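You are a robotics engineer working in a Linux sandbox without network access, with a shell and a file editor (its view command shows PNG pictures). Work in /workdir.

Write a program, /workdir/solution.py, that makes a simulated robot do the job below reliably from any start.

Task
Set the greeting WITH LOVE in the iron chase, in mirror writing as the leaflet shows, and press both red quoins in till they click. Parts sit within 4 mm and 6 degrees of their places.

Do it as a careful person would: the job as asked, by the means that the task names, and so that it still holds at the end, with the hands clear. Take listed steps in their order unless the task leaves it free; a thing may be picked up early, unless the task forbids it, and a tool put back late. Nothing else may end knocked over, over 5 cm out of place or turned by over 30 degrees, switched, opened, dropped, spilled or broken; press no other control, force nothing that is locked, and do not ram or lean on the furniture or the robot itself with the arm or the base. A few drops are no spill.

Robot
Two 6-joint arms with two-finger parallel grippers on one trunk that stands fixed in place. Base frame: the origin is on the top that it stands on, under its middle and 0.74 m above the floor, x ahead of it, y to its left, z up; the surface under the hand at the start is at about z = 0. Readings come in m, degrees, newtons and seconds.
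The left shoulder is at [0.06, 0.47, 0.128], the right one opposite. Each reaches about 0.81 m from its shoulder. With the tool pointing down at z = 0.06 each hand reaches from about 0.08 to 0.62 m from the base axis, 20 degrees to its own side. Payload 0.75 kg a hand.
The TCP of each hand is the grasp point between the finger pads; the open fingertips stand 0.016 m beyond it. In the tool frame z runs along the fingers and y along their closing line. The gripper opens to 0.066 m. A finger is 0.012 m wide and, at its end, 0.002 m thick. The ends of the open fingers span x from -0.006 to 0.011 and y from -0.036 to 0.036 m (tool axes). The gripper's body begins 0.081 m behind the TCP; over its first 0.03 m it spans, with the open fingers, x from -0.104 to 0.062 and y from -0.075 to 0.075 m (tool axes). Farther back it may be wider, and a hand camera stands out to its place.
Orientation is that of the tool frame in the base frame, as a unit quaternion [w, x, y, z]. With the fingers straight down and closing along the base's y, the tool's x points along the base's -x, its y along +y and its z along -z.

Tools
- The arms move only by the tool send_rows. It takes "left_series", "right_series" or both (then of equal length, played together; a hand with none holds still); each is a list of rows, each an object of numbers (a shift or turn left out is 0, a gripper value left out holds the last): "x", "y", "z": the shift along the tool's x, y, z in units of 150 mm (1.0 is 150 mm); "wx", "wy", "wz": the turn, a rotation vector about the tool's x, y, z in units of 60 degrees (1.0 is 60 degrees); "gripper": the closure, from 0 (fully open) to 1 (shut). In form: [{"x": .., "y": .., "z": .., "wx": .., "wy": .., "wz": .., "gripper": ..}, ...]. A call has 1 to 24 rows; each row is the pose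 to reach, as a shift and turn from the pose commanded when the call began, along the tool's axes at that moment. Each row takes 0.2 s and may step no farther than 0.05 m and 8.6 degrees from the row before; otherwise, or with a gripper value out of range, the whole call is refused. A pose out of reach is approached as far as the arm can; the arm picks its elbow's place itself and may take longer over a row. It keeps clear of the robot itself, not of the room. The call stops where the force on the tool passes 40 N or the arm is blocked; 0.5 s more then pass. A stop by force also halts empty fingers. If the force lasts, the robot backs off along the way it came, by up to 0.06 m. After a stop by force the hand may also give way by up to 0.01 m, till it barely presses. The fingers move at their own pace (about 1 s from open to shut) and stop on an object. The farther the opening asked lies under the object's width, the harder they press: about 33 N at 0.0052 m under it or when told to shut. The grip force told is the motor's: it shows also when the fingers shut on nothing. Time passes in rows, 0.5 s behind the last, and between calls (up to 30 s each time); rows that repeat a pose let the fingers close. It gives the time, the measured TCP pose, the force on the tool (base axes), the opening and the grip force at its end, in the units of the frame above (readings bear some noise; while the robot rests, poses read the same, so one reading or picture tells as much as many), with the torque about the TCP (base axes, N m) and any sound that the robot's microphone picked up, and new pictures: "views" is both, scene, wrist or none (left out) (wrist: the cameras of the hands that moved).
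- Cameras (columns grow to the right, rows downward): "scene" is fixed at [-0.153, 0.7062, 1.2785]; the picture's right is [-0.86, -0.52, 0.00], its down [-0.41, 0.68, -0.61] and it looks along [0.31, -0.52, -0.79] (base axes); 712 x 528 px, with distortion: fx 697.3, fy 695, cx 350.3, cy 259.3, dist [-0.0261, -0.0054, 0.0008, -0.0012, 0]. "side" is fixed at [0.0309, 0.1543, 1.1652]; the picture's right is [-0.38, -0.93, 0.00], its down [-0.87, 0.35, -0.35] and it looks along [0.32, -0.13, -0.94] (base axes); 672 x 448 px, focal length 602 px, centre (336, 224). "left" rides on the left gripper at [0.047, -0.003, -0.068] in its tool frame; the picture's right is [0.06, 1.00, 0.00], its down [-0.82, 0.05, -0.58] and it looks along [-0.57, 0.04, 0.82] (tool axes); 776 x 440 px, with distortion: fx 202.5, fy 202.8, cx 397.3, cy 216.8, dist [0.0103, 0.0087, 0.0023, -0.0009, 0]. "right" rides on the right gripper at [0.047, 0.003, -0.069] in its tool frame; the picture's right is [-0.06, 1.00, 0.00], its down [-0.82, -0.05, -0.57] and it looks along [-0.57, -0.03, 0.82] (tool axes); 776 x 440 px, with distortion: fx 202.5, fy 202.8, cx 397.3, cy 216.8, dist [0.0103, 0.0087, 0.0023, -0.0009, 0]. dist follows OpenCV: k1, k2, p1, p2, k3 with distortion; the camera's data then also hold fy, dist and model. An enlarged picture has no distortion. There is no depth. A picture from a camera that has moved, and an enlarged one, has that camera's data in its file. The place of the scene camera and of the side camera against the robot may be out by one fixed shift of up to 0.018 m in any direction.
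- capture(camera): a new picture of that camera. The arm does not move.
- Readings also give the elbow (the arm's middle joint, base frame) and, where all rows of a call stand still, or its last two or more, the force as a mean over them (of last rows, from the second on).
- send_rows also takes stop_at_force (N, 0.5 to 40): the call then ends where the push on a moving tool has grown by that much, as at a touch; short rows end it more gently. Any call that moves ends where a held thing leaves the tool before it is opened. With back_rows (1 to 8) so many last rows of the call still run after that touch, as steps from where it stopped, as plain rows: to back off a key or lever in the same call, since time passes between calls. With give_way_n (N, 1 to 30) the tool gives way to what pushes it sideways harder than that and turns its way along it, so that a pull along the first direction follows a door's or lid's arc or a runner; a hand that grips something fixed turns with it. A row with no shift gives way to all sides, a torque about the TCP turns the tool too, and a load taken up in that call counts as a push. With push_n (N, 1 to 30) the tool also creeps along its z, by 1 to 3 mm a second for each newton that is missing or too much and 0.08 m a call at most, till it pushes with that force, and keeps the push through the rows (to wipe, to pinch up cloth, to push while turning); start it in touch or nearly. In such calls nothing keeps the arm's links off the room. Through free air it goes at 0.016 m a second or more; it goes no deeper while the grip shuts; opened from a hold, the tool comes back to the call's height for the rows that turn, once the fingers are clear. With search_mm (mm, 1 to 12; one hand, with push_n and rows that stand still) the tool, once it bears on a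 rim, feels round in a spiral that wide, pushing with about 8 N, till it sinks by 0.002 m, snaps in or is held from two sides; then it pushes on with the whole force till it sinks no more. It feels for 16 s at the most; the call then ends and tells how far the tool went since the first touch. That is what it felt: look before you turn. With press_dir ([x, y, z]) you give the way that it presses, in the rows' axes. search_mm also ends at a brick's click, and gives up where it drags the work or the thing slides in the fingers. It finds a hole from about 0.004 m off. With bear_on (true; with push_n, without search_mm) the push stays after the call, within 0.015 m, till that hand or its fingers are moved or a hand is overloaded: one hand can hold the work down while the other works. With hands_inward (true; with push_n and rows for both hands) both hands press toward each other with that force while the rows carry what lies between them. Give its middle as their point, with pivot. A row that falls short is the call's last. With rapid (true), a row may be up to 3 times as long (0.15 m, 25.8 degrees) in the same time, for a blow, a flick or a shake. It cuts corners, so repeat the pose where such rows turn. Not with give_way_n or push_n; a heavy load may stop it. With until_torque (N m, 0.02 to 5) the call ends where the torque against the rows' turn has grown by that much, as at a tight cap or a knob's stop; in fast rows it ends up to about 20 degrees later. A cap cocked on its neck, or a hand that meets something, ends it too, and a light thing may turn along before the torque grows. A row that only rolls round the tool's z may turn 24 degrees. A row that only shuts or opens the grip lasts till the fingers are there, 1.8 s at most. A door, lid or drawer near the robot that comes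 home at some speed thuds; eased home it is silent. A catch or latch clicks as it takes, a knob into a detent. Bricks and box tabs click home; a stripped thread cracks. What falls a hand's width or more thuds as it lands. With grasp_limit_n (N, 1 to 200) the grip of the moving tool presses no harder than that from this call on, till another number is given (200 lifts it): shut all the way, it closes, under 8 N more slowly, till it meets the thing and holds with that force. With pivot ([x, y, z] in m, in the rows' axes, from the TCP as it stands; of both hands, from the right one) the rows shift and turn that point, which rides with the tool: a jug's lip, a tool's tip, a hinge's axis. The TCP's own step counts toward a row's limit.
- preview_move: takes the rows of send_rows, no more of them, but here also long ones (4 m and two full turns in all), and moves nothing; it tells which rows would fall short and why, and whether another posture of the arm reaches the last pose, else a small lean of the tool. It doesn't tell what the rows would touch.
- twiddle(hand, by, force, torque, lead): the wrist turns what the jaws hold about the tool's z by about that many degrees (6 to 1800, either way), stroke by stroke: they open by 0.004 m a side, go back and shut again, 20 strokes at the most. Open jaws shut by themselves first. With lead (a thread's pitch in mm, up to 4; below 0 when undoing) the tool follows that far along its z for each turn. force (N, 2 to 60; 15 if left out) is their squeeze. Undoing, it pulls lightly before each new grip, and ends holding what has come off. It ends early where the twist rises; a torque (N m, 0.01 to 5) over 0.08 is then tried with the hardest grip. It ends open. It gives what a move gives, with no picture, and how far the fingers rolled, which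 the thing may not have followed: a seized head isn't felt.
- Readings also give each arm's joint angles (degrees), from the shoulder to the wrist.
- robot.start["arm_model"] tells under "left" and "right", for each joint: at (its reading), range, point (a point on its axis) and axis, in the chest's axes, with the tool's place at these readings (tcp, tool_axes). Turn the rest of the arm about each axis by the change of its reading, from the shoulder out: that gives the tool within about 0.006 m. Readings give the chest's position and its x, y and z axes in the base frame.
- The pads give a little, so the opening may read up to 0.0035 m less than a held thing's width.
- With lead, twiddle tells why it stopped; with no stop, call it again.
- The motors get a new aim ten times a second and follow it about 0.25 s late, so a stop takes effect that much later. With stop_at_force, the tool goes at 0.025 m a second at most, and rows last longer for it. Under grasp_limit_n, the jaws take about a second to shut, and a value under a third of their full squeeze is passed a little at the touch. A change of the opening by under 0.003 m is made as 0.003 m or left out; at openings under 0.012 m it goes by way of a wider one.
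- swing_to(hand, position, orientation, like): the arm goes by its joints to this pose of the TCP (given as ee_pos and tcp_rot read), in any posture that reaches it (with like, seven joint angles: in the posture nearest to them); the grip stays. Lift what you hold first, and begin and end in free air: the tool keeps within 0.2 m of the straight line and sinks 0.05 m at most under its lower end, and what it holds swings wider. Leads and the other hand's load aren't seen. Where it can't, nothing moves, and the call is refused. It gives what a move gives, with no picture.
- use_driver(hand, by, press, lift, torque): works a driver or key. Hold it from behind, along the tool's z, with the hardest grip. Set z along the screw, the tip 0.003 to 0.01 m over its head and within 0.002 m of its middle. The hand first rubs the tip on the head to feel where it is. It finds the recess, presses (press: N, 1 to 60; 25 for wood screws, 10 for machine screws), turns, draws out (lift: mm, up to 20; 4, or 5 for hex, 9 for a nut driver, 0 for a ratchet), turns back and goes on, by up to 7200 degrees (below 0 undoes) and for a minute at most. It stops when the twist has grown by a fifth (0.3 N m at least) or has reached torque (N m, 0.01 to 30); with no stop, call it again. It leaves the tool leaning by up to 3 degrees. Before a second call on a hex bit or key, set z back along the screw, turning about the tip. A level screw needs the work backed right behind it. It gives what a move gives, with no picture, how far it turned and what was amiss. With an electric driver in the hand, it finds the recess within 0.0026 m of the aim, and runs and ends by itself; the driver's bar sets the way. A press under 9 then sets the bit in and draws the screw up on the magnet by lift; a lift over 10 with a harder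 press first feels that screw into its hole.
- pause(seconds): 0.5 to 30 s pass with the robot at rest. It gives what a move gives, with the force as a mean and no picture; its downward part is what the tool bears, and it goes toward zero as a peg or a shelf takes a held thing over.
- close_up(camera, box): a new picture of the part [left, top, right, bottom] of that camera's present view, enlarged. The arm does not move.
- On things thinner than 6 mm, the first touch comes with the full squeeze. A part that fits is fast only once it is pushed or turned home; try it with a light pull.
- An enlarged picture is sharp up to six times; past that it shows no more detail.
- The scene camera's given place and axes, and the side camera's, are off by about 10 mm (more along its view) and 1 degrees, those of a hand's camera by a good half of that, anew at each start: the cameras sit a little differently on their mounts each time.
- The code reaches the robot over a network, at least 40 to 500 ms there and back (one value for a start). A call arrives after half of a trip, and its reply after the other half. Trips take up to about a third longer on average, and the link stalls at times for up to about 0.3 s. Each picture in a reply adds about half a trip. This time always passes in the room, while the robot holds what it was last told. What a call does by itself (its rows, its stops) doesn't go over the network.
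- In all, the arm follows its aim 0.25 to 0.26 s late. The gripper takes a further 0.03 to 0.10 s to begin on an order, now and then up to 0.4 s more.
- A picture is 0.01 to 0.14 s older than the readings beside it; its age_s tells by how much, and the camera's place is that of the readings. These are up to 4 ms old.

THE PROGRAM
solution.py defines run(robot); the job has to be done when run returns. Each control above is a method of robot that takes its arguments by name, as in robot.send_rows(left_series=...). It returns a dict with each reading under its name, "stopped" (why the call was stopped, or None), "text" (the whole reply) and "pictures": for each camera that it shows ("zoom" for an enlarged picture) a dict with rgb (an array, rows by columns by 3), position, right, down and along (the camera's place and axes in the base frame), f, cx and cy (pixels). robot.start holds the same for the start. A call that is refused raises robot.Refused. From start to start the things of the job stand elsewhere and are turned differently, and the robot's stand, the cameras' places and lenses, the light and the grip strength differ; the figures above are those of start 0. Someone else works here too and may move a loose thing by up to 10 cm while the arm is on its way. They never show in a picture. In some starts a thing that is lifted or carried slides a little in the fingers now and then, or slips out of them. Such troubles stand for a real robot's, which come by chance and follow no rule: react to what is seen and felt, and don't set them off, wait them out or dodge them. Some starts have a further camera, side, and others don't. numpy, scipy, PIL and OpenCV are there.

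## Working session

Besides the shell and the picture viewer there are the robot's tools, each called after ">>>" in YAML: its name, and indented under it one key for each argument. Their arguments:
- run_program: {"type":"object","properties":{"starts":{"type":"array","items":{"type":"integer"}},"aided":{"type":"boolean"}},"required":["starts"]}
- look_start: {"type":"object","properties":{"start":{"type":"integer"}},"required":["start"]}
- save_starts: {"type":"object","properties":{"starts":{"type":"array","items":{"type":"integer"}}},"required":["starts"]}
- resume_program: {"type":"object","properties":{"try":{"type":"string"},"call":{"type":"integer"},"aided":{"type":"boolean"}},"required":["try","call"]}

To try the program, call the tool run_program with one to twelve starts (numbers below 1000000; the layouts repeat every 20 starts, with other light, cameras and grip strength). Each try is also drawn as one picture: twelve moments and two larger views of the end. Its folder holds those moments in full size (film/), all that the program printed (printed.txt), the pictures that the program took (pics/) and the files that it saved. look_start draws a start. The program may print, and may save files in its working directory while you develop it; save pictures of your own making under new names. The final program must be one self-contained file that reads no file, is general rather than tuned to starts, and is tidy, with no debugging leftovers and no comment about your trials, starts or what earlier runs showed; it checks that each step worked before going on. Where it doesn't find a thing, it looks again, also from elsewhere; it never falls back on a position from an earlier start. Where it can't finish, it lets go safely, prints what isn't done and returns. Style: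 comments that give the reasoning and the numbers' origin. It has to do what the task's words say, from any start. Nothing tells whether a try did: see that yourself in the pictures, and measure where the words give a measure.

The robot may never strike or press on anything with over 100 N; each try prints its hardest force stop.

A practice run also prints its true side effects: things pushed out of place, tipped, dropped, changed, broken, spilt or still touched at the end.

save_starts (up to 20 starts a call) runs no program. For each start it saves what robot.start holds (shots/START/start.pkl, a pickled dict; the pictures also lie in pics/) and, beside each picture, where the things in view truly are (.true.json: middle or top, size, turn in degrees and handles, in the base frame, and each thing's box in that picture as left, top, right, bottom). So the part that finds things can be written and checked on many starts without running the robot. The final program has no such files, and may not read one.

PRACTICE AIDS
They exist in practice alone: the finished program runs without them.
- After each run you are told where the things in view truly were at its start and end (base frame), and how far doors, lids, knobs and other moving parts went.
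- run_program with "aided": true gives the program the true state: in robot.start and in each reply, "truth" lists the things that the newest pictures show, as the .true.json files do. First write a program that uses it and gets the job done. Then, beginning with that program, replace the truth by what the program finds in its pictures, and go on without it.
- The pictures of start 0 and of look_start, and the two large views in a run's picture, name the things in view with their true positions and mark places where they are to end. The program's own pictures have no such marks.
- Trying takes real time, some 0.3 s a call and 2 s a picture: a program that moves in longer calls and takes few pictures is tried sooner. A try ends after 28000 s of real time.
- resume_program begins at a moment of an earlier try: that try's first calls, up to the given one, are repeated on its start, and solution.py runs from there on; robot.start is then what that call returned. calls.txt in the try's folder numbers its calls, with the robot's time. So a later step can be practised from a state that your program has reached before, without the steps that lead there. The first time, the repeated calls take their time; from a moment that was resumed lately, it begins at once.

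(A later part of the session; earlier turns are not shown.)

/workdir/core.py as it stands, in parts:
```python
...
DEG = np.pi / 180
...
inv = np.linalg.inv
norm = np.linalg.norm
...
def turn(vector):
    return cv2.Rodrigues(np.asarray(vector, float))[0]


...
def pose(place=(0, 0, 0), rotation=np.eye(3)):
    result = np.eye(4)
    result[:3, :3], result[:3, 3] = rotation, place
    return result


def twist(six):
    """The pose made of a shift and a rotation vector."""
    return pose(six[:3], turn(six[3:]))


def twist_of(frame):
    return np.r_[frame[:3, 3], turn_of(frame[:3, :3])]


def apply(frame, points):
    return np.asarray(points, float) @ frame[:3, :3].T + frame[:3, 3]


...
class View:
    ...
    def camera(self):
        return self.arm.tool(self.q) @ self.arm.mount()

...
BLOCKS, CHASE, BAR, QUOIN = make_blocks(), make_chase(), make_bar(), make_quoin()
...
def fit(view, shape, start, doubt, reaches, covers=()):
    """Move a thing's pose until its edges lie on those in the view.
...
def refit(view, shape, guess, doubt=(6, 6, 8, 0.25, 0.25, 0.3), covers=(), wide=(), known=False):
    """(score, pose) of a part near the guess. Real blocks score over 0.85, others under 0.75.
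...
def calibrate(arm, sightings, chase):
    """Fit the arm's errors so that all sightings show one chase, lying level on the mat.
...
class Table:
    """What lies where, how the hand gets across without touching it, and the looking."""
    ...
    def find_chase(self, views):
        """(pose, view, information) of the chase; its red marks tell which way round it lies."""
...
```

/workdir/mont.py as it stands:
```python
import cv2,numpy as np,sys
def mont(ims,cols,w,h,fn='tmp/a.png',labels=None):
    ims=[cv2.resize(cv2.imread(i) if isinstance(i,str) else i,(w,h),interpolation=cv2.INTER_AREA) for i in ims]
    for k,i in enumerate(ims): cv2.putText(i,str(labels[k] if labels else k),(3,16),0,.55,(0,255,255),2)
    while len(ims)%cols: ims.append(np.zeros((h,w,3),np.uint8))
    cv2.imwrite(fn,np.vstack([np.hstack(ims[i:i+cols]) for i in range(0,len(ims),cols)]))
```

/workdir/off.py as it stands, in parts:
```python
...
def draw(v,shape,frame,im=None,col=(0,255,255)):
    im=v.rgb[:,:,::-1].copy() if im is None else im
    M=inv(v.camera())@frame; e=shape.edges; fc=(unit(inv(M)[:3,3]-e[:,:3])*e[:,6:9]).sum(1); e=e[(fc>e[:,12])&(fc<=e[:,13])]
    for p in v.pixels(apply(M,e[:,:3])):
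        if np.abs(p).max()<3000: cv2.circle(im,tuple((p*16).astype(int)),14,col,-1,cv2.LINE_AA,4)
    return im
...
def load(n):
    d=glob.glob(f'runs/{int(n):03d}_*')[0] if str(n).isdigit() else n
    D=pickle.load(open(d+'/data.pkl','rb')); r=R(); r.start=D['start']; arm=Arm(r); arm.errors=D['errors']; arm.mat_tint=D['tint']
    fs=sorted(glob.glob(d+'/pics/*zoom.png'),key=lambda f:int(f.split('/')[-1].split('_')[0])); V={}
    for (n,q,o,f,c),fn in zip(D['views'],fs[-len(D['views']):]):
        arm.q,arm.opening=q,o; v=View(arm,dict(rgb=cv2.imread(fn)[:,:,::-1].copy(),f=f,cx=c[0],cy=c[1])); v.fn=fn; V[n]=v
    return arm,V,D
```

```bash
cd /workdir && ls; cat build.sh tr.sh sub.py show.py off.py 2>/dev/null; ls src; ls runs | tail -20
```

```text
__pycache__
build.sh
core.py
core_old.py
exp2.py
exp_base.py
fit1.py
fit2.py
fit3.py
g1.py
g2.py
id1.py
id2.py
lab.py
mont.py
off.py
pics
plot.py
ref.py
runs
shots
show.py
solution.py
src
start0
sub.py
summ.py
t1.py
t10.py
t11.py
t12.py
t13.py
t14.py
t15.py
t16.py
t17.py
t18.py
t19.py
t2.py
t20.py
t3.py
t4.py
t5.py
t6.py
t7.py
t8.py
t9.py
tmp
tr.sh
#!/bin/bash
cd /workdir; cat src/p?_*.py > core.py; if [ -n "$1" ]; then cat core.py src/dev_log.py src/$1.py > solution.py; else cp core.py solution.py; fi; python -m py_compile solution.py
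#!/bin/bash
# troubles with context
for d in runs/$1_*; do echo "== $d" $(grep -o "heard: [a-z, ]*" $d/log.txt | cut -c8- | tr '\n' '|'); grep -v -E "preview|tour|press |truth|\[\{|\] \[\]|TEXT" $d/log.txt | grep -B${2:-1} -E "TROUBLE|Traceback" | grep -v "^--" | cut -c1-150; done
def sub(fn,a,b,cnt=1):
    fn=fn if '/' in fn else 'src/'+fn
    s=open(fn).read(); assert s.count(a)>=1,(fn,a); assert cnt!=1 or s.count(a)==1,(fn,a,s.count(a)); open(fn,'w').write(s.replace(a,b))
def between(fn,a,b,new):
    fn='src/'+fn; s=open(fn).read(); i=s.index(a); j=s.index(b,i+1); open(fn,'w').write(s[:i]+new+s[j:])
from off import *
arm,V,D=load(sys.argv[1]); K=[n for n in V if int(sys.argv[2])<=n<=int(sys.argv[3])][:16]; print(K)
c=3 if len(K)>4 else 2
mont([V[n].fn for n in K],c,1500//c,850//c,labels=K)
import pickle,glob,json,sys,time
from core import *
from mont import mont
np.set_printoptions(suppress=True,precision=2,linewidth=170)
U=np.r_[1,1,1,[DEG]*3]
class R: pass
def truth(s):
    T={}
    for f in glob.glob(f'shots/{s%20}/pics/*.true.json'):
        for th in json.load(open(f))['things']: T[(th['name'],tuple(th['centre']))]=th
    return list(T.values())
def loadrun(d):
    s=int(d.split('start')[-1]); D=pickle.load(open(d+'/data.pkl','rb')); r=R(); r.start=D.get('start') or pickle.load(open(f'shots/{s}/start.pkl','rb')); arm=Arm(r)
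    fs=sorted(glob.glob(d+'/pics/*zoom.png')); V=[]
    for (tag,q,o,f,c),fn in zip(D['views'],fs):
        arm.q,arm.opening=q,o; v=View(arm,dict(rgb=cv2.imread(fn)[:,:,::-1].copy(),f=f,cx=c[0],cy=c[1])); v.tag=tag; v.fn=fn; V.append(v)
    return arm,V,D,truth(s)
def draw(v,shape,frame,im=None,col=(0,255,255)):
    im=v.rgb[:,:,::-1].copy() if im is None else im
    M=inv(v.camera())@frame; e=shape.edges; fc=(unit(inv(M)[:3,3]-e[:,:3])*e[:,6:9]).sum(1); e=e[(fc>e[:,12])&(fc<=e[:,13])]
    for p in v.pixels(apply(M,e[:,:3])):
        if np.abs(p).max()<3000: cv2.circle(im,tuple((p*16).astype(int)),14,col,-1,cv2.LINE_AA,4)
    return im
WIN=(np.array([20,-680]),np.array([660,200]))
def matlevel(V):
    o=np.concatenate([(np.log(v.rgb[::4,::4]+4.)@WARM).ravel() for v in V]); return np.median(o[o<-.25])
def calib(arm,V,verbose=True):
    S=[v for v in V if v.tag=='survey']; m=arm.mat_tint=matlevel(S); G=[]
    for v in S:
        for sc,g in slab_guesses(v,CHASE,IRON_WARMTH,22,WIN): G.append((sc,v,g))
    G.sort(key=lambda e:-e[0]); res=[]
    for sc,v,g in G[:3]:
        for fl in (0,np.pi):
            f,sh,H=fit([v],CHASE,g@pose(rotation=turn(fl*Z)),(20,20,15,.08,.08,.15),(10,6,3,1.4,.8)); res.append((sh,sc,v,f,H))
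    if verbose: print('mat',m,[(round(r[0],2),round(r[1],2)) for r in res])
    sh,sc,v,C,H=max(res,key=lambda r:r[0]); si=[(v.q,inv(v.camera())@C,H)]; ims=[]
    C=calibrate(arm,si,C)
    for v in V:
        if v.tag!='cal': continue
        f,sh,H=fit([v],CHASE,C,(15,15,10,.06,.06,.1),(16,10,6,3,1.4,.8,.5)); ims.append(draw(v,CHASE,f))
        if verbose: print(round(sh,2),twist_of(inv(C)@f)/U)
        if sh>.4: si.append((v.q,inv(v.camera())@f,H)); C=calibrate(arm,si,C)
    return C,m,si,ims

import core
def load(n):
    d=glob.glob(f'runs/{int(n):03d}_*')[0] if str(n).isdigit() else n
    D=pickle.load(open(d+'/data.pkl','rb')); r=R(); r.start=D['start']; arm=Arm(r); arm.errors=D['errors']; arm.mat_tint=D['tint']
    fs=sorted(glob.glob(d+'/pics/*zoom.png'),key=lambda f:int(f.split('/')[-1].split('_')[0])); V={}
    for (n,q,o,f,c),fn in zip(D['views'],fs[-len(D['views']):]):
        arm.q,arm.opening=q,o; v=View(arm,dict(rgb=cv2.imread(fn)[:,:,::-1].copy(),f=f,cx=c[0],cy=c[1])); v.fn=fn; V[n]=v
    return arm,V,D
dev_a.py
dev_b.py
dev_data.py
dev_log.py
dev_map.py
p1_geo.py
p2_arm.py
p3_view.py
p4_shapes.py
p5_find.py
p6_table.py
p7_job.py
019_start7
020_start0
020_start4
020_start7
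021_start7
022_start7
023_start4
023_start7
024_start21
024_start23
024_start25
024_start26
024_start28
024_start30
025_start31
025_start32
025_start34
025_start35
025_start38
025_start39
```

```bash
cd /workdir && grep -v "preview" runs/025_start34/log.txt | head -60 | cut -c1-220
```

```text
[33] tour 0.59 1.92
[37] tour 0.93 2.55
[41] tour 0.66 5.76
[45] tour 0.79 7.27
[49] tour 0.99 7.69
[53] tour 0.53 8.48
[57] tour 0.87 8.72
[61] tour 0.97 8.76
[65] tour 0.87 9.97
[69] tour 0.86 10.82
[69] TROUBLE the views of the chase do not agree
[102] tour 0.57 1.73
[106] tour 0.94 2.25
[110] tour 0.65 5.16
[114] tour 0.79 7.21
[118] tour 1.0 7.51
[122] tour 0.53 8.63
[126] tour 0.87 8.84
[130] tour 0.96 8.8
[134] tour 0.89 9.92
[138] tour 0.76 10.66
[138] TROUBLE the views of the chase do not agree
[171] tour 0.91 0.36
[175] tour 0.95 0.47
[179] tour 0.86 0.49
[183] tour 0.79 0.69
[187] tour 0.98 0.73
[191] tour 0.88 0.81
[195] tour 0.87 0.93
[199] tour 0.97 0.92
[203] tour 0.88 0.96
[209] tour 0.95 0.96
[209] explored [('hexagon', 0.95), ('L', 0.96), ('H', 0.97), ('O', 0.98), ('T', 0.97), ('V', 0.98), ('K', 0.98), ('N', 0.96), ('E', 0.98), ('W', 0.98), ('bar', 0.92), ('I', 0.99), ('F', 0.98), ('quoin', 0.97), ('quoin', 
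[214] inspect bar [ 485.  -221.    20.5] False 0.92 0
[214] bar fit 0.91 0.81
[218] take bar [0. 1. 0.] 0 [0.  0.  4.5] 38.0 0.91 [ 0.08 -0.08 -0.2   0.1  -0.   -0.14]
[219]    truth in chase [  0. 135.  14.] yaw 0.0 tilt 0 mine [  0.67 134.6   13.45] 180 0 chase [0.35, -0.217, 0.017] -90.0
[221] down [0.16 0.81 0.08] [-4.4, -1.9, -1.1]
[222] gripped 22.9 24.0 [ 0.16 -0.81  0.08  0.01 -0.   -0.1 ]
[228] chase [ 0.37 -0.48  0.69  0.09 -0.14  0.03]
[229] held 0.92 [ 0.   -0.19 -0.    0.13 -0.06 -0.03]
[229]    truth in chase [-1.  0. 48.] yaw 0.0 tilt 13 mine [-1.21  1.03 47.25] 0 14 chase [0.35, -0.217, 0.017] -90.0
[235] in [ 0.08 -0.05 -0.55  0.21 -0.05  0.15] [1.9, -0.4, -1.9]
[243] bar fit 0.92 0.78
[243] bar [ 0.71  0.18  0.78 -0.13  0.02  0.1 ]
[243]    truth in chase [ 0.  0. 13.] yaw 0.0 tilt 0 mine [ 0.71  0.17 13.28] 180 0 chase [0.35, -0.217, 0.017] -90.0
[247] inspect W [393.46  12.32  20.39] True 0.97 0
[252] take W [0. 1. 0.] 15 [ 0.    0.   15.04] 48.0 0.95 [-0.22  0.49  0.72  1.3   0.06 -0.17]
[253]    truth in chase [-233.   40.   12.] yaw 260.0 tilt 0 mine [-232.45   40.39   12.86] 260 1 chase [0.35, -0.217, 0.017] -90.0
[259] down [ 1.11 -0.11  0.54] [6.7, 10.4, -0.2]
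[260] gripped 32.8 34.0 [1.2  0.15 0.23 0.14 0.06 0.23]
[270] chase [ 0.13  0.01  0.45 -0.23  0.01  0.01]
[271] held 0.9 [-0.12  0.08  1.47 -0.59  0.34  0.01]
[271]    truth in chase [63. 30. 56.] yaw 0.0 tilt 9 mine [62.92 31.18 55.6 ] 0 10 chase [0.35, -0.217, 0.017] -90.0
[277] in [-4.76 -0.15  1.03  0.4   0.08  0.16] [-1.2, -0.7, 0.7]
[278] slid [ 0.03 -0.07  1.43  0.31  0.21  0.18] [-3.4, 3.0, -1.3]
[283] seated W 0.97 [-0.28  0.24  0.93 -0.15  0.15 -0.03]
[283]    truth in chase [67. 29. 19.] yaw 0.0 tilt 0 mine [67.19 29.78 19.43] 0 0 chase [0.35, -0.217, 0.017] -90.0
[288] inspect I [ 491.8  -338.65   20.48] True 0.98 4
[293] take I [0. 1. 0.] 0 [ 0.  0. 14.] 48.0 0.95 [ 2.23  0.74 -0.42 -0.03 -4.36  0.02]
```

```bash
cd /workdir && cat > t21.py <<'E'
from off import *
arm,V,D=load('runs/025_start34')
K=sorted(V); print(K[:40])
final=D['errors'].copy(); C=D['chase']; print(twist_of(C)/U, final/np.r_[[DEG]*6,1,1,1,[DEG]*11,1])
T=Table(arm)
for lo in (0,17,34):
    arm.errors=np.zeros(21)
    views=[V[k] for k in K[lo:lo+7]]
    T.chase=None
    f,v,H=T.find_chase(views)
    print(K[lo:lo+7], views.index(v), twist_of(f)/U, np.sqrt(np.diag(inv(H)))/U)
    cv2.imwrite(f'tmp/c{lo}.png',draw(v,CHASE,f))
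    seen=inv(v.camera())@f
    arm.errors=final
    print('  by final', twist_of(inv(C)@v.camera()@seen)/U)
mont([f'tmp/c{lo}.png' for lo in (0,17,34)],2,750,425)
E
python t21.py
```

```text
[5, 9, 13, 17, 21, 25, 29, 33, 37, 41, 45, 49, 53, 57, 61, 65, 69, 74, 78, 82, 86, 90, 94, 98, 102, 106, 110, 114, 118, 122, 126, 130, 134, 138, 143, 147, 151, 155, 159, 163]
[ 352.71 -220.43    9.36   -0.09   -0.28  -90.3 ] [-0.   -0.01 -0.42 -1.3   0.41  4.92 -0.49 -3.15  7.52  0.13 -0.05  0.09 -0.   -0.02  0.02 -0.11  0.19  0.   -0.15  0.47  1.22]
[5, 9, 13, 17, 21, 25, 29] 0 [ 334.12 -201.14   17.13    1.18    0.63  -85.03] [0.43 0.57 1.31 0.65 0.37 0.17]
  by final [-1.28  0.15 -1.65  0.35  0.13 -0.05]
[74, 78, 82, 86, 90, 94, 98] 0 [ 333.6  -201.02   16.77    1.1     0.77  -84.95] [0.4  0.56 1.26 0.64 0.37 0.17]
  by final [-1.36 -0.29 -1.95  0.25  0.16  0.03]
[143, 147, 151, 155, 159, 163, 167] 1 [ 349.62 -204.96   12.7     0.47    0.83  -84.9 ] [0.12 0.17 0.39 0.26 0.38 0.13]
  by final [-0.56  0.32 -1.34  0.24  0.2   0.05]
```

```bash
cd /workdir && cat > t21.py <<'E'
from off import *
arm,V,D=load('runs/025_start34')
K=sorted(V)
final=D['errors'].copy(); C=D['chase']
T=Table(arm); UE=np.r_[[DEG]*6,1,1,1,[DEG]*11,1]
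for lo in (0,34):
    arm.errors=np.zeros(21)
    views=[V[k] for k in K[lo:lo+7]]
    f,v,H=T.find_chase(views)
    si=[(v.q,inv(v.camera())@f,H)]
    ch,m=calibrate(arm,si,f); print(m,twist_of(ch)/U,arm.errors/UE)
    ims=[]
    for k in K[lo+7:lo+17]:
        v=V[k]
        f,sh,H=fit(v,CHASE,ch,(15,15,10,.06,.06,.1),(16,10,6,3,1.4,.8,.5))
        cv2.imwrite(f'tmp/c{k}.png',draw(v,CHASE,f,draw(v,CHASE,ch,col=(0,0,255)))); ims.append(f'tmp/c{k}.png')
        seen=inv(v.camera())@f; si.append((v.q,seen,H))
        mv=twist_of(inv(ch)@f)/U
        keep=arm.errors.copy(); arm.errors=final; bf=twist_of(inv(C)@v.camera()@seen)/U; arm.errors=keep
        ch,m=calibrate(arm,si,ch); print(k,round(sh,2),round(m,2),mv,bf)
    if lo==0: mont(ims[:6],3,500,283)
E
python t21.py
```

```text
0.10519966703914761 [ 333.98 -209.75    9.      0.      0.    -85.2 ] [ 0.    0.22  0.27 -0.78  0.36  0.    0.01 -0.41  1.83  0.03 -0.02 -0.01 -0.    0.    0.01  0.    0.    0.   -0.04  0.04 -0.05]
33 0.59 1.92 [16.22  7.66 16.9   1.38 -3.42 -1.01] [ 3.61 -5.76 14.63  1.78 -3.09 -0.94]
37 0.93 2.55 [ 7.99  7.27 -4.7   2.4   0.96  1.07] [-0.6   0.05 -0.45  0.15  0.06  0.05]
41 0.66 5.76 [  6.64  -9.39 -12.14   6.75   8.78  -3.09] [-9.79  6.   14.17  6.65  5.8  -3.16]
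45 0.79 7.27 [  1.61 -13.23  -6.98  -3.29   2.58  -0.26] [-0.66  0.79 -0.25 -0.03  0.62 -0.11]
49 0.99 7.69 [ 2.21 -2.98 -3.36 -0.4  -1.46  0.98] [-0.28 -0.16 -0.43  0.07  0.12  0.1 ]
53 0.53 8.48 [-2.19  4.48 -5.46  1.57  6.7   2.75] [13.56  4.89 -8.35  2.88  4.94  3.15]
57 0.87 8.72 [ 1.12  3.32 -5.92 -1.48 -1.29 -0.42] [-0.43  0.08  0.32  0.38  0.36 -0.12]
61 0.97 8.76 [-5.44 -3.11  1.17 -1.05  0.17  0.33] [-0.83 -0.49 -0.41 -0.26  0.29 -0.09]
65 0.87 9.97 [-11.6   -7.56   2.84  -0.59  -0.46   0.1 ] [-0.41 -0.05 -0.2  -0.03 -0.09 -0.14]
69 0.86 10.82 [ 4.21 -1.79 -2.68 -1.12 -0.45  0.5 ] [-0.61  0.3  -0.7  -0.1   0.06  0.03]
0.09179208435405689 [ 353.21 -209.16    9.      0.      0.    -85.07] [ 0.    0.26  0.2  -0.63 -0.02  0.01  0.01 -0.35  1.59  0.01 -0.01 -0.01  0.    0.    0.01  0.   -0.    0.   -0.06  0.02 -0.04]
171 0.91 0.36 [ 9.81 -4.64  1.41 -0.14  0.69 -0.19] [-0.45 -0.25 -1.02  0.02  0.6   0.03]
175 0.95 0.47 [ 1.01  0.58  2.21  0.18 -0.02  0.04] [-1.2   0.46 -0.    0.09  0.19  0.05]
179 0.86 0.49 [ 0.47 -0.65  0.16 -0.55  0.15  0.08] [-1.09  0.05 -0.55 -0.46  0.31  0.1 ]
183 0.79 0.69 [-0.24  0.5   1.37 -0.13  0.84 -0.42] [-0.27  0.74  0.15 -0.47  1.01 -0.33]
187 0.98 0.73 [ 0.52 -0.47 -0.15  0.16 -0.23 -0.02] [-0.48 -0.13 -0.63 -0.05  0.09  0.05]
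191 0.88 0.81 [-0.75 -0.19  1.1  -0.01 -0.13 -0.09] [-0.68 -0.16  0.11 -0.15  0.21  0.06]
195 0.87 0.93 [-0.22  1.68  0.75  0.73 -0.   -0.05] [-0.4   0.82  0.38  0.68  0.34  0.  ]
199 0.97 0.92 [-0.86  0.43  0.07 -0.15 -0.03  0.01] [-1.39  0.51 -0.29 -0.15  0.34  0.06]
203 0.88 0.96 [ 0.78 -0.93  0.2   0.14 -0.43 -0.16] [-0.54 -0.33  0.01 -0.04  0.02 -0.1 ]
209 0.95 0.96 [ 0.17 -0.5  -0.39 -0.39 -0.13 -0.04] [-0.73 -0.07 -0.47 -0.39  0.17 -0.01]
```

View /workdir/tmp/a.png

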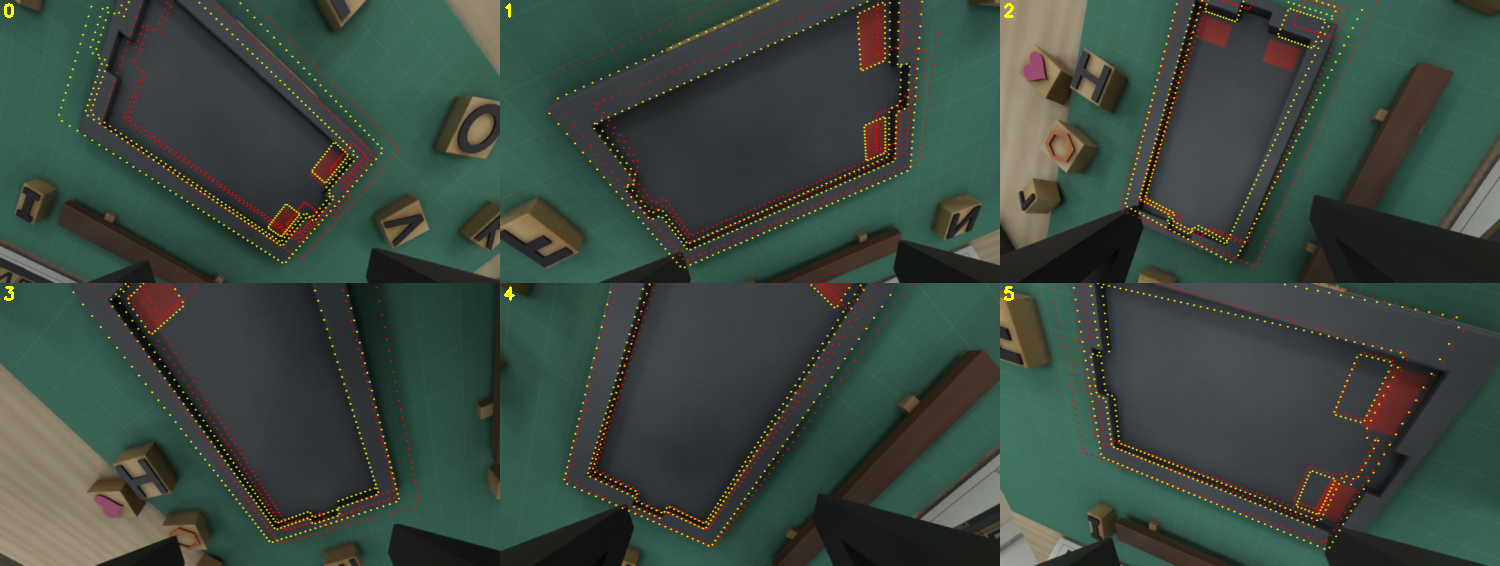

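```bash
cd /workdir && for d in runs/02[345]_*; do echo $d $(grep tour $d/log.txt | awk '{printf "%s ", $3}') $(grep tour $d/log.txt | tail -1 | awk '{print "misfit",$4}'); done
```

```text
runs/023_start4 0.9 0.83 0.85 0.78 0.95 0.82 0.95 0.9 0.87 0.75 misfit 0.83
runs/023_start7 0.91 0.95 0.85 0.75 0.98 0.88 0.87 0.95 0.94 0.75 misfit 0.91
runs/024_start21 0.91 0.93 0.79 0.77 0.95 0.87 0.91 0.94 0.9 0.77 misfit 0.69
runs/024_start23 0.92 0.95 0.87 0.75 0.95 0.91 0.89 0.94 0.89 0.74 misfit 1.01
runs/024_start25 0.89 0.93 0.88 0.75 0.96 0.88 0.86 0.92 0.9 0.75 misfit 0.93
runs/024_start26 0.91 0.87 0.66 0.75 0.97 0.91 0.88 0.94 0.87 0.88 misfit 0.8
runs/024_start28 0.88 0.84 0.83 0.63 0.93 0.79 0.92 0.91 0.84 0.73 misfit 0.85
runs/024_start30 0.88 0.89 0.8 0.76 0.96 0.85 0.9 0.95 0.89 0.74 misfit 0.84
runs/025_start31 0.88 0.89 0.88 0.66 0.95 0.84 0.84 0.98 0.87 0.77 misfit 1.24
runs/025_start32 0.89 0.94 0.82 0.78 0.94 0.86 0.94 0.86 0.92 0.78 misfit 0.73
runs/025_start34 0.59 0.93 0.66 0.79 0.99 0.53 0.87 0.97 0.87 0.86 0.57 0.94 0.65 0.79 1.0 0.53 0.87 0.96 0.89 0.76 0.91 0.95 0.86 0.79 0.98 0.88 0.87 0.97 0.88 0.95 misfit 0.96
runs/025_start35 0.9 0.97 0.84 0.77 0.96 0.92 0.86 0.94 0.91 0.75 misfit 0.85
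runs/025_start38 0.94 0.93 0.84 0.77 0.97 0.87 0.9 0.97 0.89 0.71 misfit 0.89
runs/025_start39 0.91 0.95 0.83 0.76 0.96 0.91 0.92 0.95 0.89 0.88 misfit 0.78
```

```bash
cd /workdir && grep -v -E "preview|tour|press " runs/025_start32/log.txt | awk '/take quoin/{f=1} f' | head -110 | cut -c1-200
```

```text
[613] take quoin [0. 1. 0.] 0 [ 0.   0.  14.5] 47.0 0.97 [ 0.2   0.04  0.71 -0.41 -0.01 -0.06]
[614]    truth in chase [282. 110.  10.] yaw 180.0 tilt 0 mine [280.85 111.04   9.64] 180 0 chase [0.35, -0.217, 0.017] -90.0
[619] down [-0.16  0.36  0.36] [-0.8, -0.8, -1.2]
[620] gripped 32.2 33.0 [-0.14 -0.37  0.36 -0.04 -0.08 -0.09]
[634] seated bar 0.88 [ 0.19  0.72  1.64 -0.17  0.06  0.21]
[634] seated W 0.98 [-0.71  0.41  0.8  -1.12  0.06 -0.06]
[634] seated I 0.98 [-0.79  0.15  1.   -0.67 -0.3   0.1 ]
[634] seated T 0.98 [-0.76  0.24  0.53 -0.6  -0.22  0.17]
[634] seated H 0.98 [-0.73  0.1   0.82 -1.05  1.37  0.19]
[634] seated hexagon 0.94 [-0.39 -0.42  2.65 -1.29  0.58  0.05]
[634] seated heart 0.0 [ 0.31  0.35 -0.34 -1.38  2.41  0.27]
[634] seated L 0.98 [-0.52  0.33  1.03  0.89 -0.41  0.18]
[634] seated O 0.98 [-0.5   0.41  1.06 -0.19  0.05  0.16]
[634] seated V 0.98 [-0.55  0.16  0.77  0.63  1.29  0.08]
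[634] seated E 0.96 [-0.57  0.45  1.31 -0.73  1.98  0.09]
[639] seated heart 0.98 [ 0.11  0.27  0.06 -1.28  1.7  -0.02]
[644] inspect quoin [ 419.19 -379.71   19.51] True 0.97 0
[648] take quoin [0. 1. 0.] 0 [ 0.   0.  14.5] 47.0 0.98 [-0.22  0.24 -0.4   0.01  0.15  0.07]
[649]    truth in chase [158.  61.  10.] yaw 211.0 tilt 0 mine [156.85  61.73  11.08] 211 0 chase [0.35, -0.217, 0.017] -90.0
[654] down [-0.2  -0.36  0.2 ] [0.6, 0.0, -1.2]
[655] gripped 32.2 33.0 [-0.2   0.38  0.2   0.08  0.02 -0.  ]
[661] chase [-0.05  0.42  1.18 -0.06 -0.18  0.09]
[662] held 0.75 [-0.6   0.04 -1.66 -0.06 -0.07 -0.13]
[662]    truth in chase [-77.  28.  53.] yaw 180.0 tilt 10 mine [-77.24  27.53  53.36] 0 10 chase [0.35, -0.217, 0.017] -90.0
[667] in [-1.04 -1.07  0.65  0.33 -0.12  0.1 ] [-1.7, -1.0, -1.0]
[672] seated quoin 1.0 [ 0.19  1.13  1.3   0.21 -0.1  -0.38]
[672]    truth in chase [-74.  30.  18.] yaw 180.0 tilt 0 mine [-73.3   30.74  17.8 ] 0 0 chase [0.35, -0.218, 0.017] -90.0
[683]    TEXT send_rows None [0.3814, -0.1527, 0.0532] [0.2, 0.1, 15.6] 0.0 ['heard: snap']
[692] inspect quoin [ 234.21 -418.41   25.5 ] True 0.98 0
[696] take quoin [-0. -1.  0.] 0 [ 0.   0.  14.5] 47.0 0.98 [-0.23 -0.1  -0.31  0.05 -0.14  0.01]
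[697]    truth in chase [ 197. -124.   10.] yaw 79.0 tilt 0 mine [ 197.96 -122.01   10.58] 259 0 chase [0.35, -0.218, 0.017] -90.0
[704] down [0.61 0.08 1.17] [1.6, 1.6, -3.2]
[705] gripped 32.2 33.0 [-0.65  0.07  1.17 -0.05  0.19  0.04]
[712] chase [ 0.12  0.29  0.36 -0.02 -0.08  0.05]
[713] held 0.85 [ 2.19  0.47  1.92 -0.31  0.41  0.07]
[713]    truth in chase [-76. -33.  50.] yaw 180.0 tilt 10 mine [-75.64 -32.28  53.99] 0 10 chase [0.35, -0.218, 0.017] -90.0
[719] in [ 0.35  1.97  6.67  0.4   0.67 -0.26] [-5.9, -3.3, 8.1]
[723] chase [-0.5   0.42  0.04 -0.09 -0.24 -0.39]
[724] held 0.84 [ 2.12  0.26  1.63 -0.06 -0.09  0.42]
[724]    truth in chase [-80. -32.  50.] yaw 179.0 tilt 10 mine [-76.46 -31.13  55.21] 0 10 chase [0.35, -0.218, 0.017] -90.0
[730] in [ 2.37  1.75  8.18  0.19  0.24 -0.16] [-5.9, -4.0, 13.6]
[734] chase [ 0.24  0.21  0.62 -0.03 -0.1   0.15]
[735] held 0.88 [-2.42 -0.07 -1.2  -0.13  0.44 -0.36]
[735]    truth in chase [-82. -32.  49.] yaw 179.0 tilt 10 mine [-77.34 -29.99  55.52] 0 10 chase [0.35, -0.218, 0.017] -90.0
[739] in [ 0.27  1.76  6.31  0.04  0.46 -0.25] [-2.3, 0.8, 11.1]
[740] TROUBLE it does not go in
[759] inspect quoin [344.2  -67.94  23.99] True 0.97 0
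[763] take quoin [0. 1. 0.] 0 [ 0.   0.  14.5] 47.0 0.98 [ 0.51  0.39 -0.35 -0.07  0.15 -0.06]
[764]    truth in chase [-154.  -20.   10.] yaw -89.0 tilt 0 mine [-153.75  -19.8    10.97] 91 0 chase [0.35, -0.218, 0.017] -90.0
[772] down [-0.64  0.39 -0.9 ] [0.2, 0.4, 0.0]
[773] gripped 32.2 33.0 [-0.63 -0.35 -0.9   0.17 -0.03  0.11]
[779] chase [ 0.08  0.09  0.55 -0.09 -0.26 -0.05]
[780] held 0.82 [ 0.21 -0.   -0.71  0.1   0.02  0.18]
[780]    truth in chase [-77. -32.  53.] yaw 0.0 tilt 10 mine [-76.74 -32.13  53.21] 0 10 chase [0.35, -0.218, 0.017] -90.0
[786] in [-0.74  1.41  2.42  0.11  0.53 -0.02] [-5.0, -1.8, 3.6]
[791] seated quoin 0.97 [-2.38  0.31  1.29 -0.1   0.46 -0.09]
[791]    truth in chase [-76. -29.  18.] yaw 0.0 tilt 0 mine [-75.95 -29.28  17.79] 0 0 chase [0.35, -0.218, 0.017] -90.0
[801]    TEXT send_rows None [0.324, -0.15, 0.0534] [-2.0, -2.5, 13.4] 0.0 ['heard: snap']
[810] seated bar 0.77 [-0.3   1.11  0.24 -0.17  0.06  0.25]
[810] seated W 0.98 [-0.6   0.46  0.75 -1.28  0.01 -0.04]
[810] seated I 0.98 [-0.62  0.25  0.93 -1.08 -0.12  0.17]
[810] seated T 0.98 [-0.6   0.31  0.49 -0.94 -0.18  0.09]
[810] seated H 0.98 [-0.56  0.19  0.81 -1.32  1.45  0.31]
[810] seated hexagon 0.94 [-0.02 -0.38  2.96 -1.39  1.16  0.07]
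[810] seated heart 0.0 [ 0.48  0.55 -0.28 -1.75  2.62  0.61]
[810] seated L 0.98 [-0.46  0.46  1.3   0.84 -0.42  0.12]
[810] seated O 0.98 [-0.38  0.45  0.91 -0.46  0.25  0.07]
[810] seated V 0.98 [-0.34  0.33  0.88  0.41  1.59  0.06]
[810] seated E 0.98 [-0.33  0.49  0.98 -1.18  1.99 -0.05]
[810] seated quoin 1.0 [-1.48 -0.46  1.77  0.23 -0.08 -0.08]
[810] seated quoin 0.85 [-1.46  0.37  1.11 -0.1   0.5   0.51]
[815] seated bar 0.4 [ 0.47  0.55  0.65 -0.17  0.06  0.47]
[815] seated heart 0.98 [ 0.31  0.53 -0.38 -1.65  1.56 -0.23]
[820] inspect bar [ 360.69 -221.88   21.98] False 0.89 0
[820] bar fit 0.65 0.56
[825] inspect bar [ 360.69 -221.88   21.98] False 0.89 0
[825] bar fit 0.55 0.87
[834] inspect bar [ 362.  -221.    20.5] False 0.65 0
[834] bar fit 0.65 0.49
[839] inspect bar [ 362.  -221.    20.5] False 0.65 0
[839] bar fit 0.55 0.61
[853] inspect bar [ 362.  -221.    20.5] False 0.61 0
[853] bar fit 0.64 0.56
[858] inspect bar [ 362.  -221.    20.5] False 0.61 0
[858] bar fit 0.54 0.88
[891] inspect bar [479.   64.   20.5] False 0.57 0
[891] bar fit 0.7 0.76
[891] bar fit 0.41 0.48
[896] inspect bar [479.   64.   20.5] False 0.57 0
[896] bar fit 0.76 0.77
[930] take bar [0. 1. 0.] 45 [0. 0. 7.] 38.0 0.51 [ 0.01 -3.78  0.32 -0.15 -0.    1.15]
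[931]    truth in chase [ 0.  1. 13.] yaw 180.0 tilt 0 mine [-274.07  103.06   71.72] 91 0 chase [0.35, -0.218, 0.017] -90.0
[939] down [ 0.01  0.12 -0.23] [-7.4, -13.9, -2.4]
[940] gripped 0.0 24.0 [ 0.18 -0.13 -0.15 -0.11 -0.04  0.12]
[941] TROUBLE the grip has the wrong width
[951] inspect bar [467.49  49.98  81.22] False 0.76 0
[951] bar fit 0.73 0.72
[957] take bar [-0. -1.  0.] 30 [-25.    0.    6.5] 38.0 0.47 [-0.04 -1.85  0.93  0.04  0.    1.04]
[958]    truth in chase [ 0.  1. 13.] yaw 180.0 tilt 0 mine [-267.28  103.94   68.62] 91 0 chase [0.35, -0.218, 0.017] -90.0
[965] down [ 0.54 -0.17 -0.77] [-1.2, -1.3, -0.5]
[966] gripped 0.0 24.0 [-0.11 -0.2  -1.01 -0.14  0.16 -0.02]
[967] TROUBLE the grip has the wrong width
[1006] seated W 0.98 [-0.85  0.33  0.43  0.47 -0.37  0.18]
[1006] seated I 0.99 [-0.97  0.19  0.46  0.51 -0.32  0.1 ]
[1006] seated T 0.98 [-1.04  0.17  0.2   0.47 -0.46  0.2 ]
[1006] seated H 0.98 [-1.    0.07  0.44  0.04  1.01  0.22]
[1006] seated hexagon 0.95 [-0.69 -0.19  0.98  1.75 -0.05 -0.1 ]
[1006] seated heart 0.0 [-0.06  0.67 -0.09 -0.47  1.6   1.07]
[1006] seated L 0.97 [-0.98  0.37  1.81  0.84 -0.77  0.08]
[1006] seated O 0.97 [-0.84  0.35  1.14 -0.05 -0.37  0.12]
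```

```bash
cd /workdir && python - <<'E'
from off import *
arm,V,D=load('runs/025_start32')
K=[662,713,724,735,780,810,815,891,930]
print([k in V for k in K])
mont([V[k].fn for k in K if k in V],3,600,340,labels=[k for k in K if k in V])
E
```

```text
[True, True, True, True, True, True, True, True, True]
```

View /workdir/tmp/a.png

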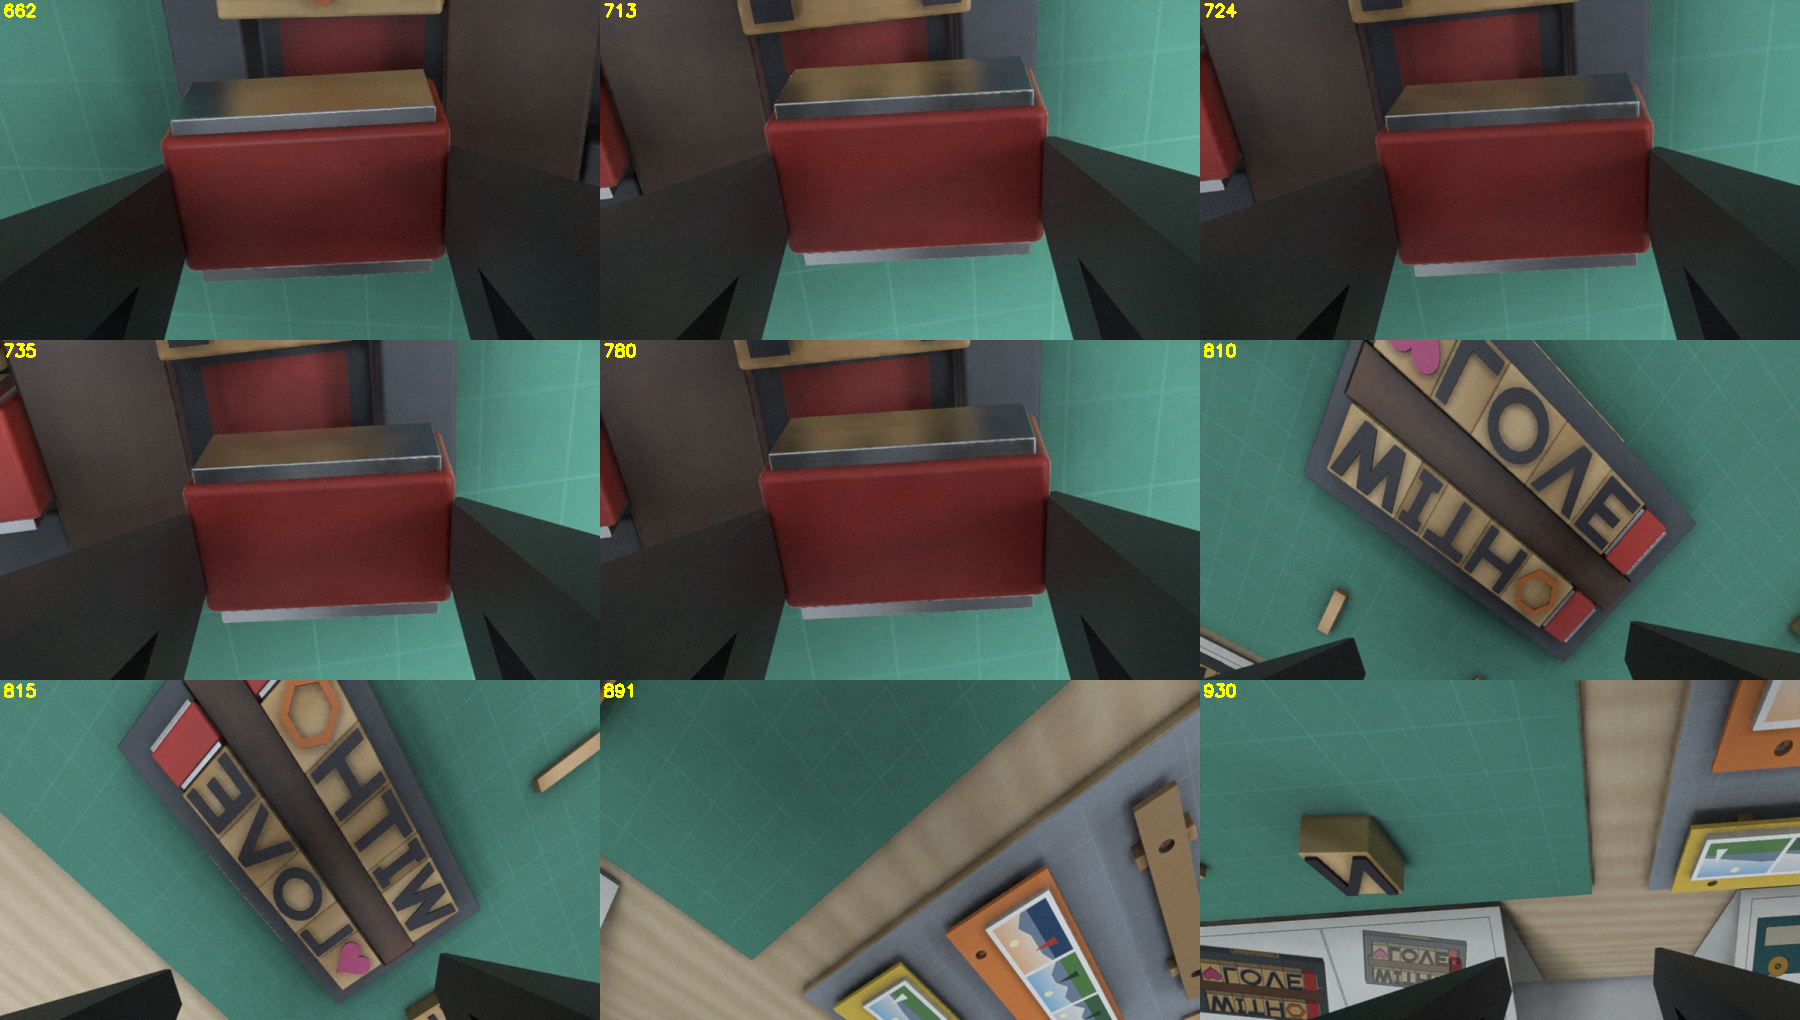

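```bash
cd /workdir && cat > t22.py <<'E'
from off import *
import re
def nums(s): return np.array([float(x) for x in re.findall(r'-?\d+\.?\d*',s)])
res={}
for d in sorted(glob.glob('runs/02[345]_*')):
    L=open(d+'/log.txt').read().split('\n'); arm,V,D=load(d); last=None
    for i,l in enumerate(L):
        if ' take ' in l: last=l
        if ' held ' in l and last and 'truth' in L[i+1]:
            name=last.split()[2]
            if name=='bar': continue
            shape=QUOIN if name=='quoin' else BLOCKS[name]
            n=int(l[1:l.index(']')]); t=nums(L[i+1].split('chase')[1].split('yaw')[0]); mine=nums(L[i+1].split('mine')[1].split(']')[0])
            v=V[n]; C=fit(V[n-1],CHASE,D['chase'],(4,4,3,.01,.01,.03),(6,3,1.4,.8,.5))[0]
            side=np.sign(t[1])
            # what the earlier measure started from
            ch=nums(l.split('held')[1])[1:]*U
            cands=[C@pose(mine,turn(side*10*DEG*X))@pose(-shape.middle)]
            exp=cands[0]@inv(twist(np.r_[ch[:3],0,0,0]))
            doubt=(2,.8,4,.02,.02,.02) if shape is QUOIN else (3,.8,4,.04,.1,.04)
            out=[]
            op=v.opening
            for extra in (0,6):
                v.opening=op+extra
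                fits=[refit(v,shape,exp@pose(s),doubt,known=True) for s in (0*Z,-4*Z,-8*Z,5*X,-5*X)]
                sc,f=max(fits,key=lambda e:e[0]-.01*norm((e[1]-exp)[:3,3]))
                e=apply(inv(C)@f,shape.middle)-t
                out.append(np.r_[sc,e]); res.setdefault((shape is QUOIN,extra),[]).append(np.r_[sc,e])
            if shape is QUOIN: print(d[-10:],n,mine-t,*out)
for k,r in res.items(): r=np.array(r); print(k,len(r),r.mean(0),r.std(0),np.abs(r).max(0),r[:,0].min())
E
python t22.py
```

```text
023_start4 801 [-1.23  0.29  0.48] [ 0.85  2.26 -0.46  5.13] [ 0.79 -0.37  0.9  -0.83]
023_start4 847 [0.41 0.43 0.24] [ 0.76 -0.29 -0.05 -2.39] [ 0.8   0.59  0.39 -0.94]
023_start4 856 [1.97 0.73 4.01] [0.86 4.57 1.53 8.6 ] [0.89 4.37 2.61 8.01]
023_start7 509 [-0.66  0.18  0.92] [ 0.86 -0.05  0.48 -0.58] [ 0.93  0.16  0.49 -0.2 ]
023_start7 706 [0.01 0.01 0.76] [ 0.72  1.17 -0.04  0.66] [ 0.75  0.55 -0.13 -0.4 ]
24_start21 661 [ 0.08 -0.24  0.47] [ 0.76 -0.38  0.07 -1.2 ] [ 0.82 -0.14  0.   -0.6 ]
24_start21 777 [-0.12  0.09  0.97] [0.83 0.19 0.65 4.3 ] [ 0.81 -1.43 -0.92 -0.9 ]
24_start21 785 [1.46 1.31 4.37] [0.89 3.82 1.78 7.9 ] [0.87 3.65 3.18 7.4 ]
24_start23 850 [-0.74 -0.62 -0.33] [ 0.77 -0.41 -0.27 -1.94] [ 0.78 -0.2  -0.03 -1.45]
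24_start23 1002 [1.14 0.36 0.83] [0.82 2.26 1.04 4.72] [ 0.81  0.42  0.13 -0.55]
24_start23 1013 [2.07 1.5  5.15] [ 0.74 -0.04  0.68  0.58] [ 0.83 -0.38  0.31 -0.06]
24_start23 1024 [2.23 0.54 2.61] [0.76 2.16 0.43 2.24] [0.78 1.14 0.12 0.61]
24_start25 710 [-1.18  0.16  0.22] [0.98 0.64 0.42 0.08] [ 0.95 -0.05  0.65 -1.03]
24_start25 890 [1.1  1.05 1.06] [ 0.78  0.54  0.79 -0.31] [0.84 0.65 0.32 0.04]
24_start26 571 [ 0.06 -0.13  0.84] [ 0.88  3.56 -1.    4.97] [ 0.83  1.41  0.96 -0.59]
24_start26 617 [0.16 0.05 1.93] [0.85 3.7  0.04 5.96] [ 0.8   1.13 -0.33 -0.39]
24_start28 624 [-0.84 -0.38  0.8 ] [ 0.79  2.95 -1.01  4.59] [ 0.73  0.73  0.27 -0.8 ]
24_start28 672 [1.51 0.49 1.05] [ 0.76  1.77  0.12 -0.89] [ 0.8   1.88  0.42 -0.8 ]
24_start30 997 [-0.89 -0.14  1.  ] [ 0.96 -0.86  0.15 -0.37] [ 0.79 -1.11  0.23 -1.15]
24_start30 1045 [-0.11 -0.02  0.15] [0.85 3.32 0.63 3.84] [ 0.81  1.23 -0.39 -1.16]
25_start31 790 [ 0.22 -0.4  -0.15] [ 0.91  0.21 -0.13 -1.64] [ 0.94  0.49  0.06 -1.06]
25_start31 941 [-0.6  -0.13  1.21] [ 0.96  0.06 -0.31  0.65] [ 0.95 -0.42 -0.59 -0.1 ]
25_start32 662 [-0.24 -0.47  0.36] [ 0.78 -1.46 -0.26 -1.33] [ 0.87 -1.36 -0.51 -1.04]
25_start32 713 [0.36 0.72 3.99] [0.89 0.55 0.26 5.39] [ 0.75 -1.36  0.09 -0.93]
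25_start32 724 [3.54 0.87 5.21] [ 0.84 -0.13 -0.28 -0.06] [ 0.8  -0.55 -0.34 -1.1 ]
25_start32 735 [4.66 2.01 6.52] [ 0.74 -1.1   0.35 -0.19] [ 0.86 -1.43 -0.16 -0.91]
25_start32 780 [ 0.26 -0.13  0.21] [ 0.89 -0.16 -0.39  4.43] [ 0.79 -1.64 -0.32 -1.19]
25_start34 956 [-1.06 -0.07  0.9 ] [ 0.72  1.97 -0.56  4.05] [ 0.79  0.28  0.17 -0.12]
25_start34 1004 [0.86 0.84 0.45] [ 0.76  1.76  0.67 -0.31] [ 0.79  1.54  0.02 -0.59]
25_start35 672 [-1.51  0.49 -0.03] [ 0.84 -0.89  0.58 -1.01] [ 0.85 -1.26  0.67 -1.51]
25_start35 772 [-0.58  0.37  0.87] [0.85 0.27 0.99 4.45] [ 0.86 -1.24 -0.27 -0.37]
25_start38 645 [-0.79 -0.08  0.21] [ 0.77  3.2  -0.37  3.13] [ 0.78  1.47  0.53 -1.36]
25_start38 694 [0.12 0.86 1.38] [0.85 3.01 1.45 4.71] [0.81 1.21 0.38 0.08]
25_start39 764 [-1.4   0.    0.29] [ 0.76 -1.33  0.3  -1.29] [ 0.77 -0.74  0.65 -0.21]
25_start39 811 [1.02 0.31 0.77] [ 0.76  1.09  0.04 -0.79] [ 0.81  1.52 -0.03 -0.09]
(False, 0) 142 [ 0.9  -0.01  0.32  0.02] [0.03 1.29 0.4  0.55] [0.97 8.26 1.64 1.53] 0.7299340345688548
(False, 6) 142 [ 0.89 -0.02  0.32  0.  ] [0.04 1.3  0.39 0.52] [0.97 8.3  1.58 1.85] 0.7096601630664355
(True, 0) 35 [0.82 1.08 0.24 1.89] [0.07 1.65 0.64 3.01] [0.98 4.57 1.78 8.6 ] 0.717948717948718
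(True, 6) 35 [ 0.82  0.31  0.27 -0.18] [0.06 1.37 0.77 2.  ] [0.95 4.37 3.18 8.01] 0.7272727272727273
```

```bash
cd /workdir && cat > t23.py <<'E'
from off import *
import re
def nums(s): return np.array([float(x) for x in re.findall(r'-?\d+\.?\d*',s)])
ims=[]
for d,n0 in (('runs/023_start4',856),('runs/024_start21',785)):
    L=open(d+'/log.txt').read().split('\n'); arm,V,D=load(d)
    for i,l in enumerate(L):
        if l.startswith('[%d] held'%n0):
            print(l,L[i+1]); n=n0; shape=QUOIN
            t=nums(L[i+1].split('chase')[1].split('yaw')[0])
            v=V[n]; C=fit(V[n-1],CHASE,D['chase'],(4,4,3,.01,.01,.03),(6,3,1.4,.8,.5))[0]
            tr=C@pose(t,turn(np.sign(t[1])*10*DEG*X))@pose(-shape.middle)
            v.opening+=6
            for off in [(0,0,0),(2,0,4),(4,0,8),(-2,0,-4),(0,0,4),(0,0,-4),(4,0,0),(-4,0,0),(0,0,8)]:
                o=[]
                for wide in ((),(5,)):
                    sc,f=refit(v,shape,tr@pose(off),(2,.8,4,.02,.02,.02),known=True,wide=wide)
                    o+=[round(sc,2),apply(inv(C)@f,shape.middle)-t]
                print(off,*o)
                if off in((0,0,0),(4,0,8)): cv2.imwrite(f'tmp/c{len(ims)}.png',draw(v,shape,f)); ims.append(f'tmp/c{len(ims)}.png')
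mont(ims,2,776,440)
E
python t23.py
```

```text
[856] held 0.74 [-0.98 -0.   -3.18  0.01 -0.26 -0.01] [856]    truth in chase [-79. -31.  52.] yaw 179.0 tilt 10 mine [-77.03 -30.27  56.01] 0 10 chase [0.35, -0.217, 0.017] -90.0
(0, 0, 0) 0.76 [ 0.42  0.04 -0.11] 0.75 [ 0.41  0.03 -0.13]
(2, 0, 4) 0.77 [0.55 0.07 0.05] 0.76 [0.56 0.06 0.06]
(4, 0, 8) 0.75 [0.74 0.11 0.29] 0.78 [0.73 0.1  0.28]
(-2, 0, -4) 0.79 [ 0.28  0.01 -0.29] 0.78 [ 0.28  0.   -0.3 ]
(0, 0, 4) 0.76 [ 0.47  0.04 -0.05] 0.76 [ 0.47  0.04 -0.04]
(0, 0, -4) 0.77 [ 0.38  0.01 -0.19] 0.75 [ 0.36  0.02 -0.2 ]
(4, 0, 0) 0.77 [0.59 0.08 0.08] 0.77 [0.61 0.06 0.1 ]
(-4, 0, 0) 0.74 [-1.65  0.01 -0.28] 0.75 [ 0.26  0.   -0.31]
(0, 0, 8) 0.76 [0.51 0.05 0.02] 0.76 [0.54 0.07 0.04]
[785] held 0.76 [-0.83 -0.   -3.01  0.03 -0.07  0.08] [785]    truth in chase [-80. -31.  51.] yaw 179.0 tilt 11 mine [-78.54 -29.69  55.37] 0 10 chase [0.35, -0.217, 0.017] -90.0
(0, 0, 0) 0.75 [ 0.59  0.07 -0.25] 0.76 [ 0.6   0.07 -0.27]
(2, 0, 4) 0.73 [ 0.73  0.12 -0.07] 0.73 [ 0.73  0.12 -0.07]
(4, 0, 8) 0.67 [0.91 0.16 0.19] 0.67 [0.91 0.16 0.19]
(-2, 0, -4) 0.76 [ 0.47  0.03 -0.43] 0.77 [ 0.47  0.02 -0.44]
(0, 0, 4) 0.73 [ 0.66  0.09 -0.14] 0.75 [ 0.65  0.09 -0.17]
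(0, 0, -4) 0.76 [ 0.55  0.05 -0.35] 0.76 [ 0.56  0.05 -0.34]
(4, 0, 0) 0.73 [ 0.77  0.12 -0.05] 0.73 [ 0.77  0.12 -0.05]
(-4, 0, 0) 0.65 [-1.5  -0.05 -0.64] 0.76 [ 0.43  0.03 -0.45]
(0, 0, 8) 0.81 [ 3.49 -0.07  7.7 ] 0.73 [ 0.69  0.12 -0.09]
```

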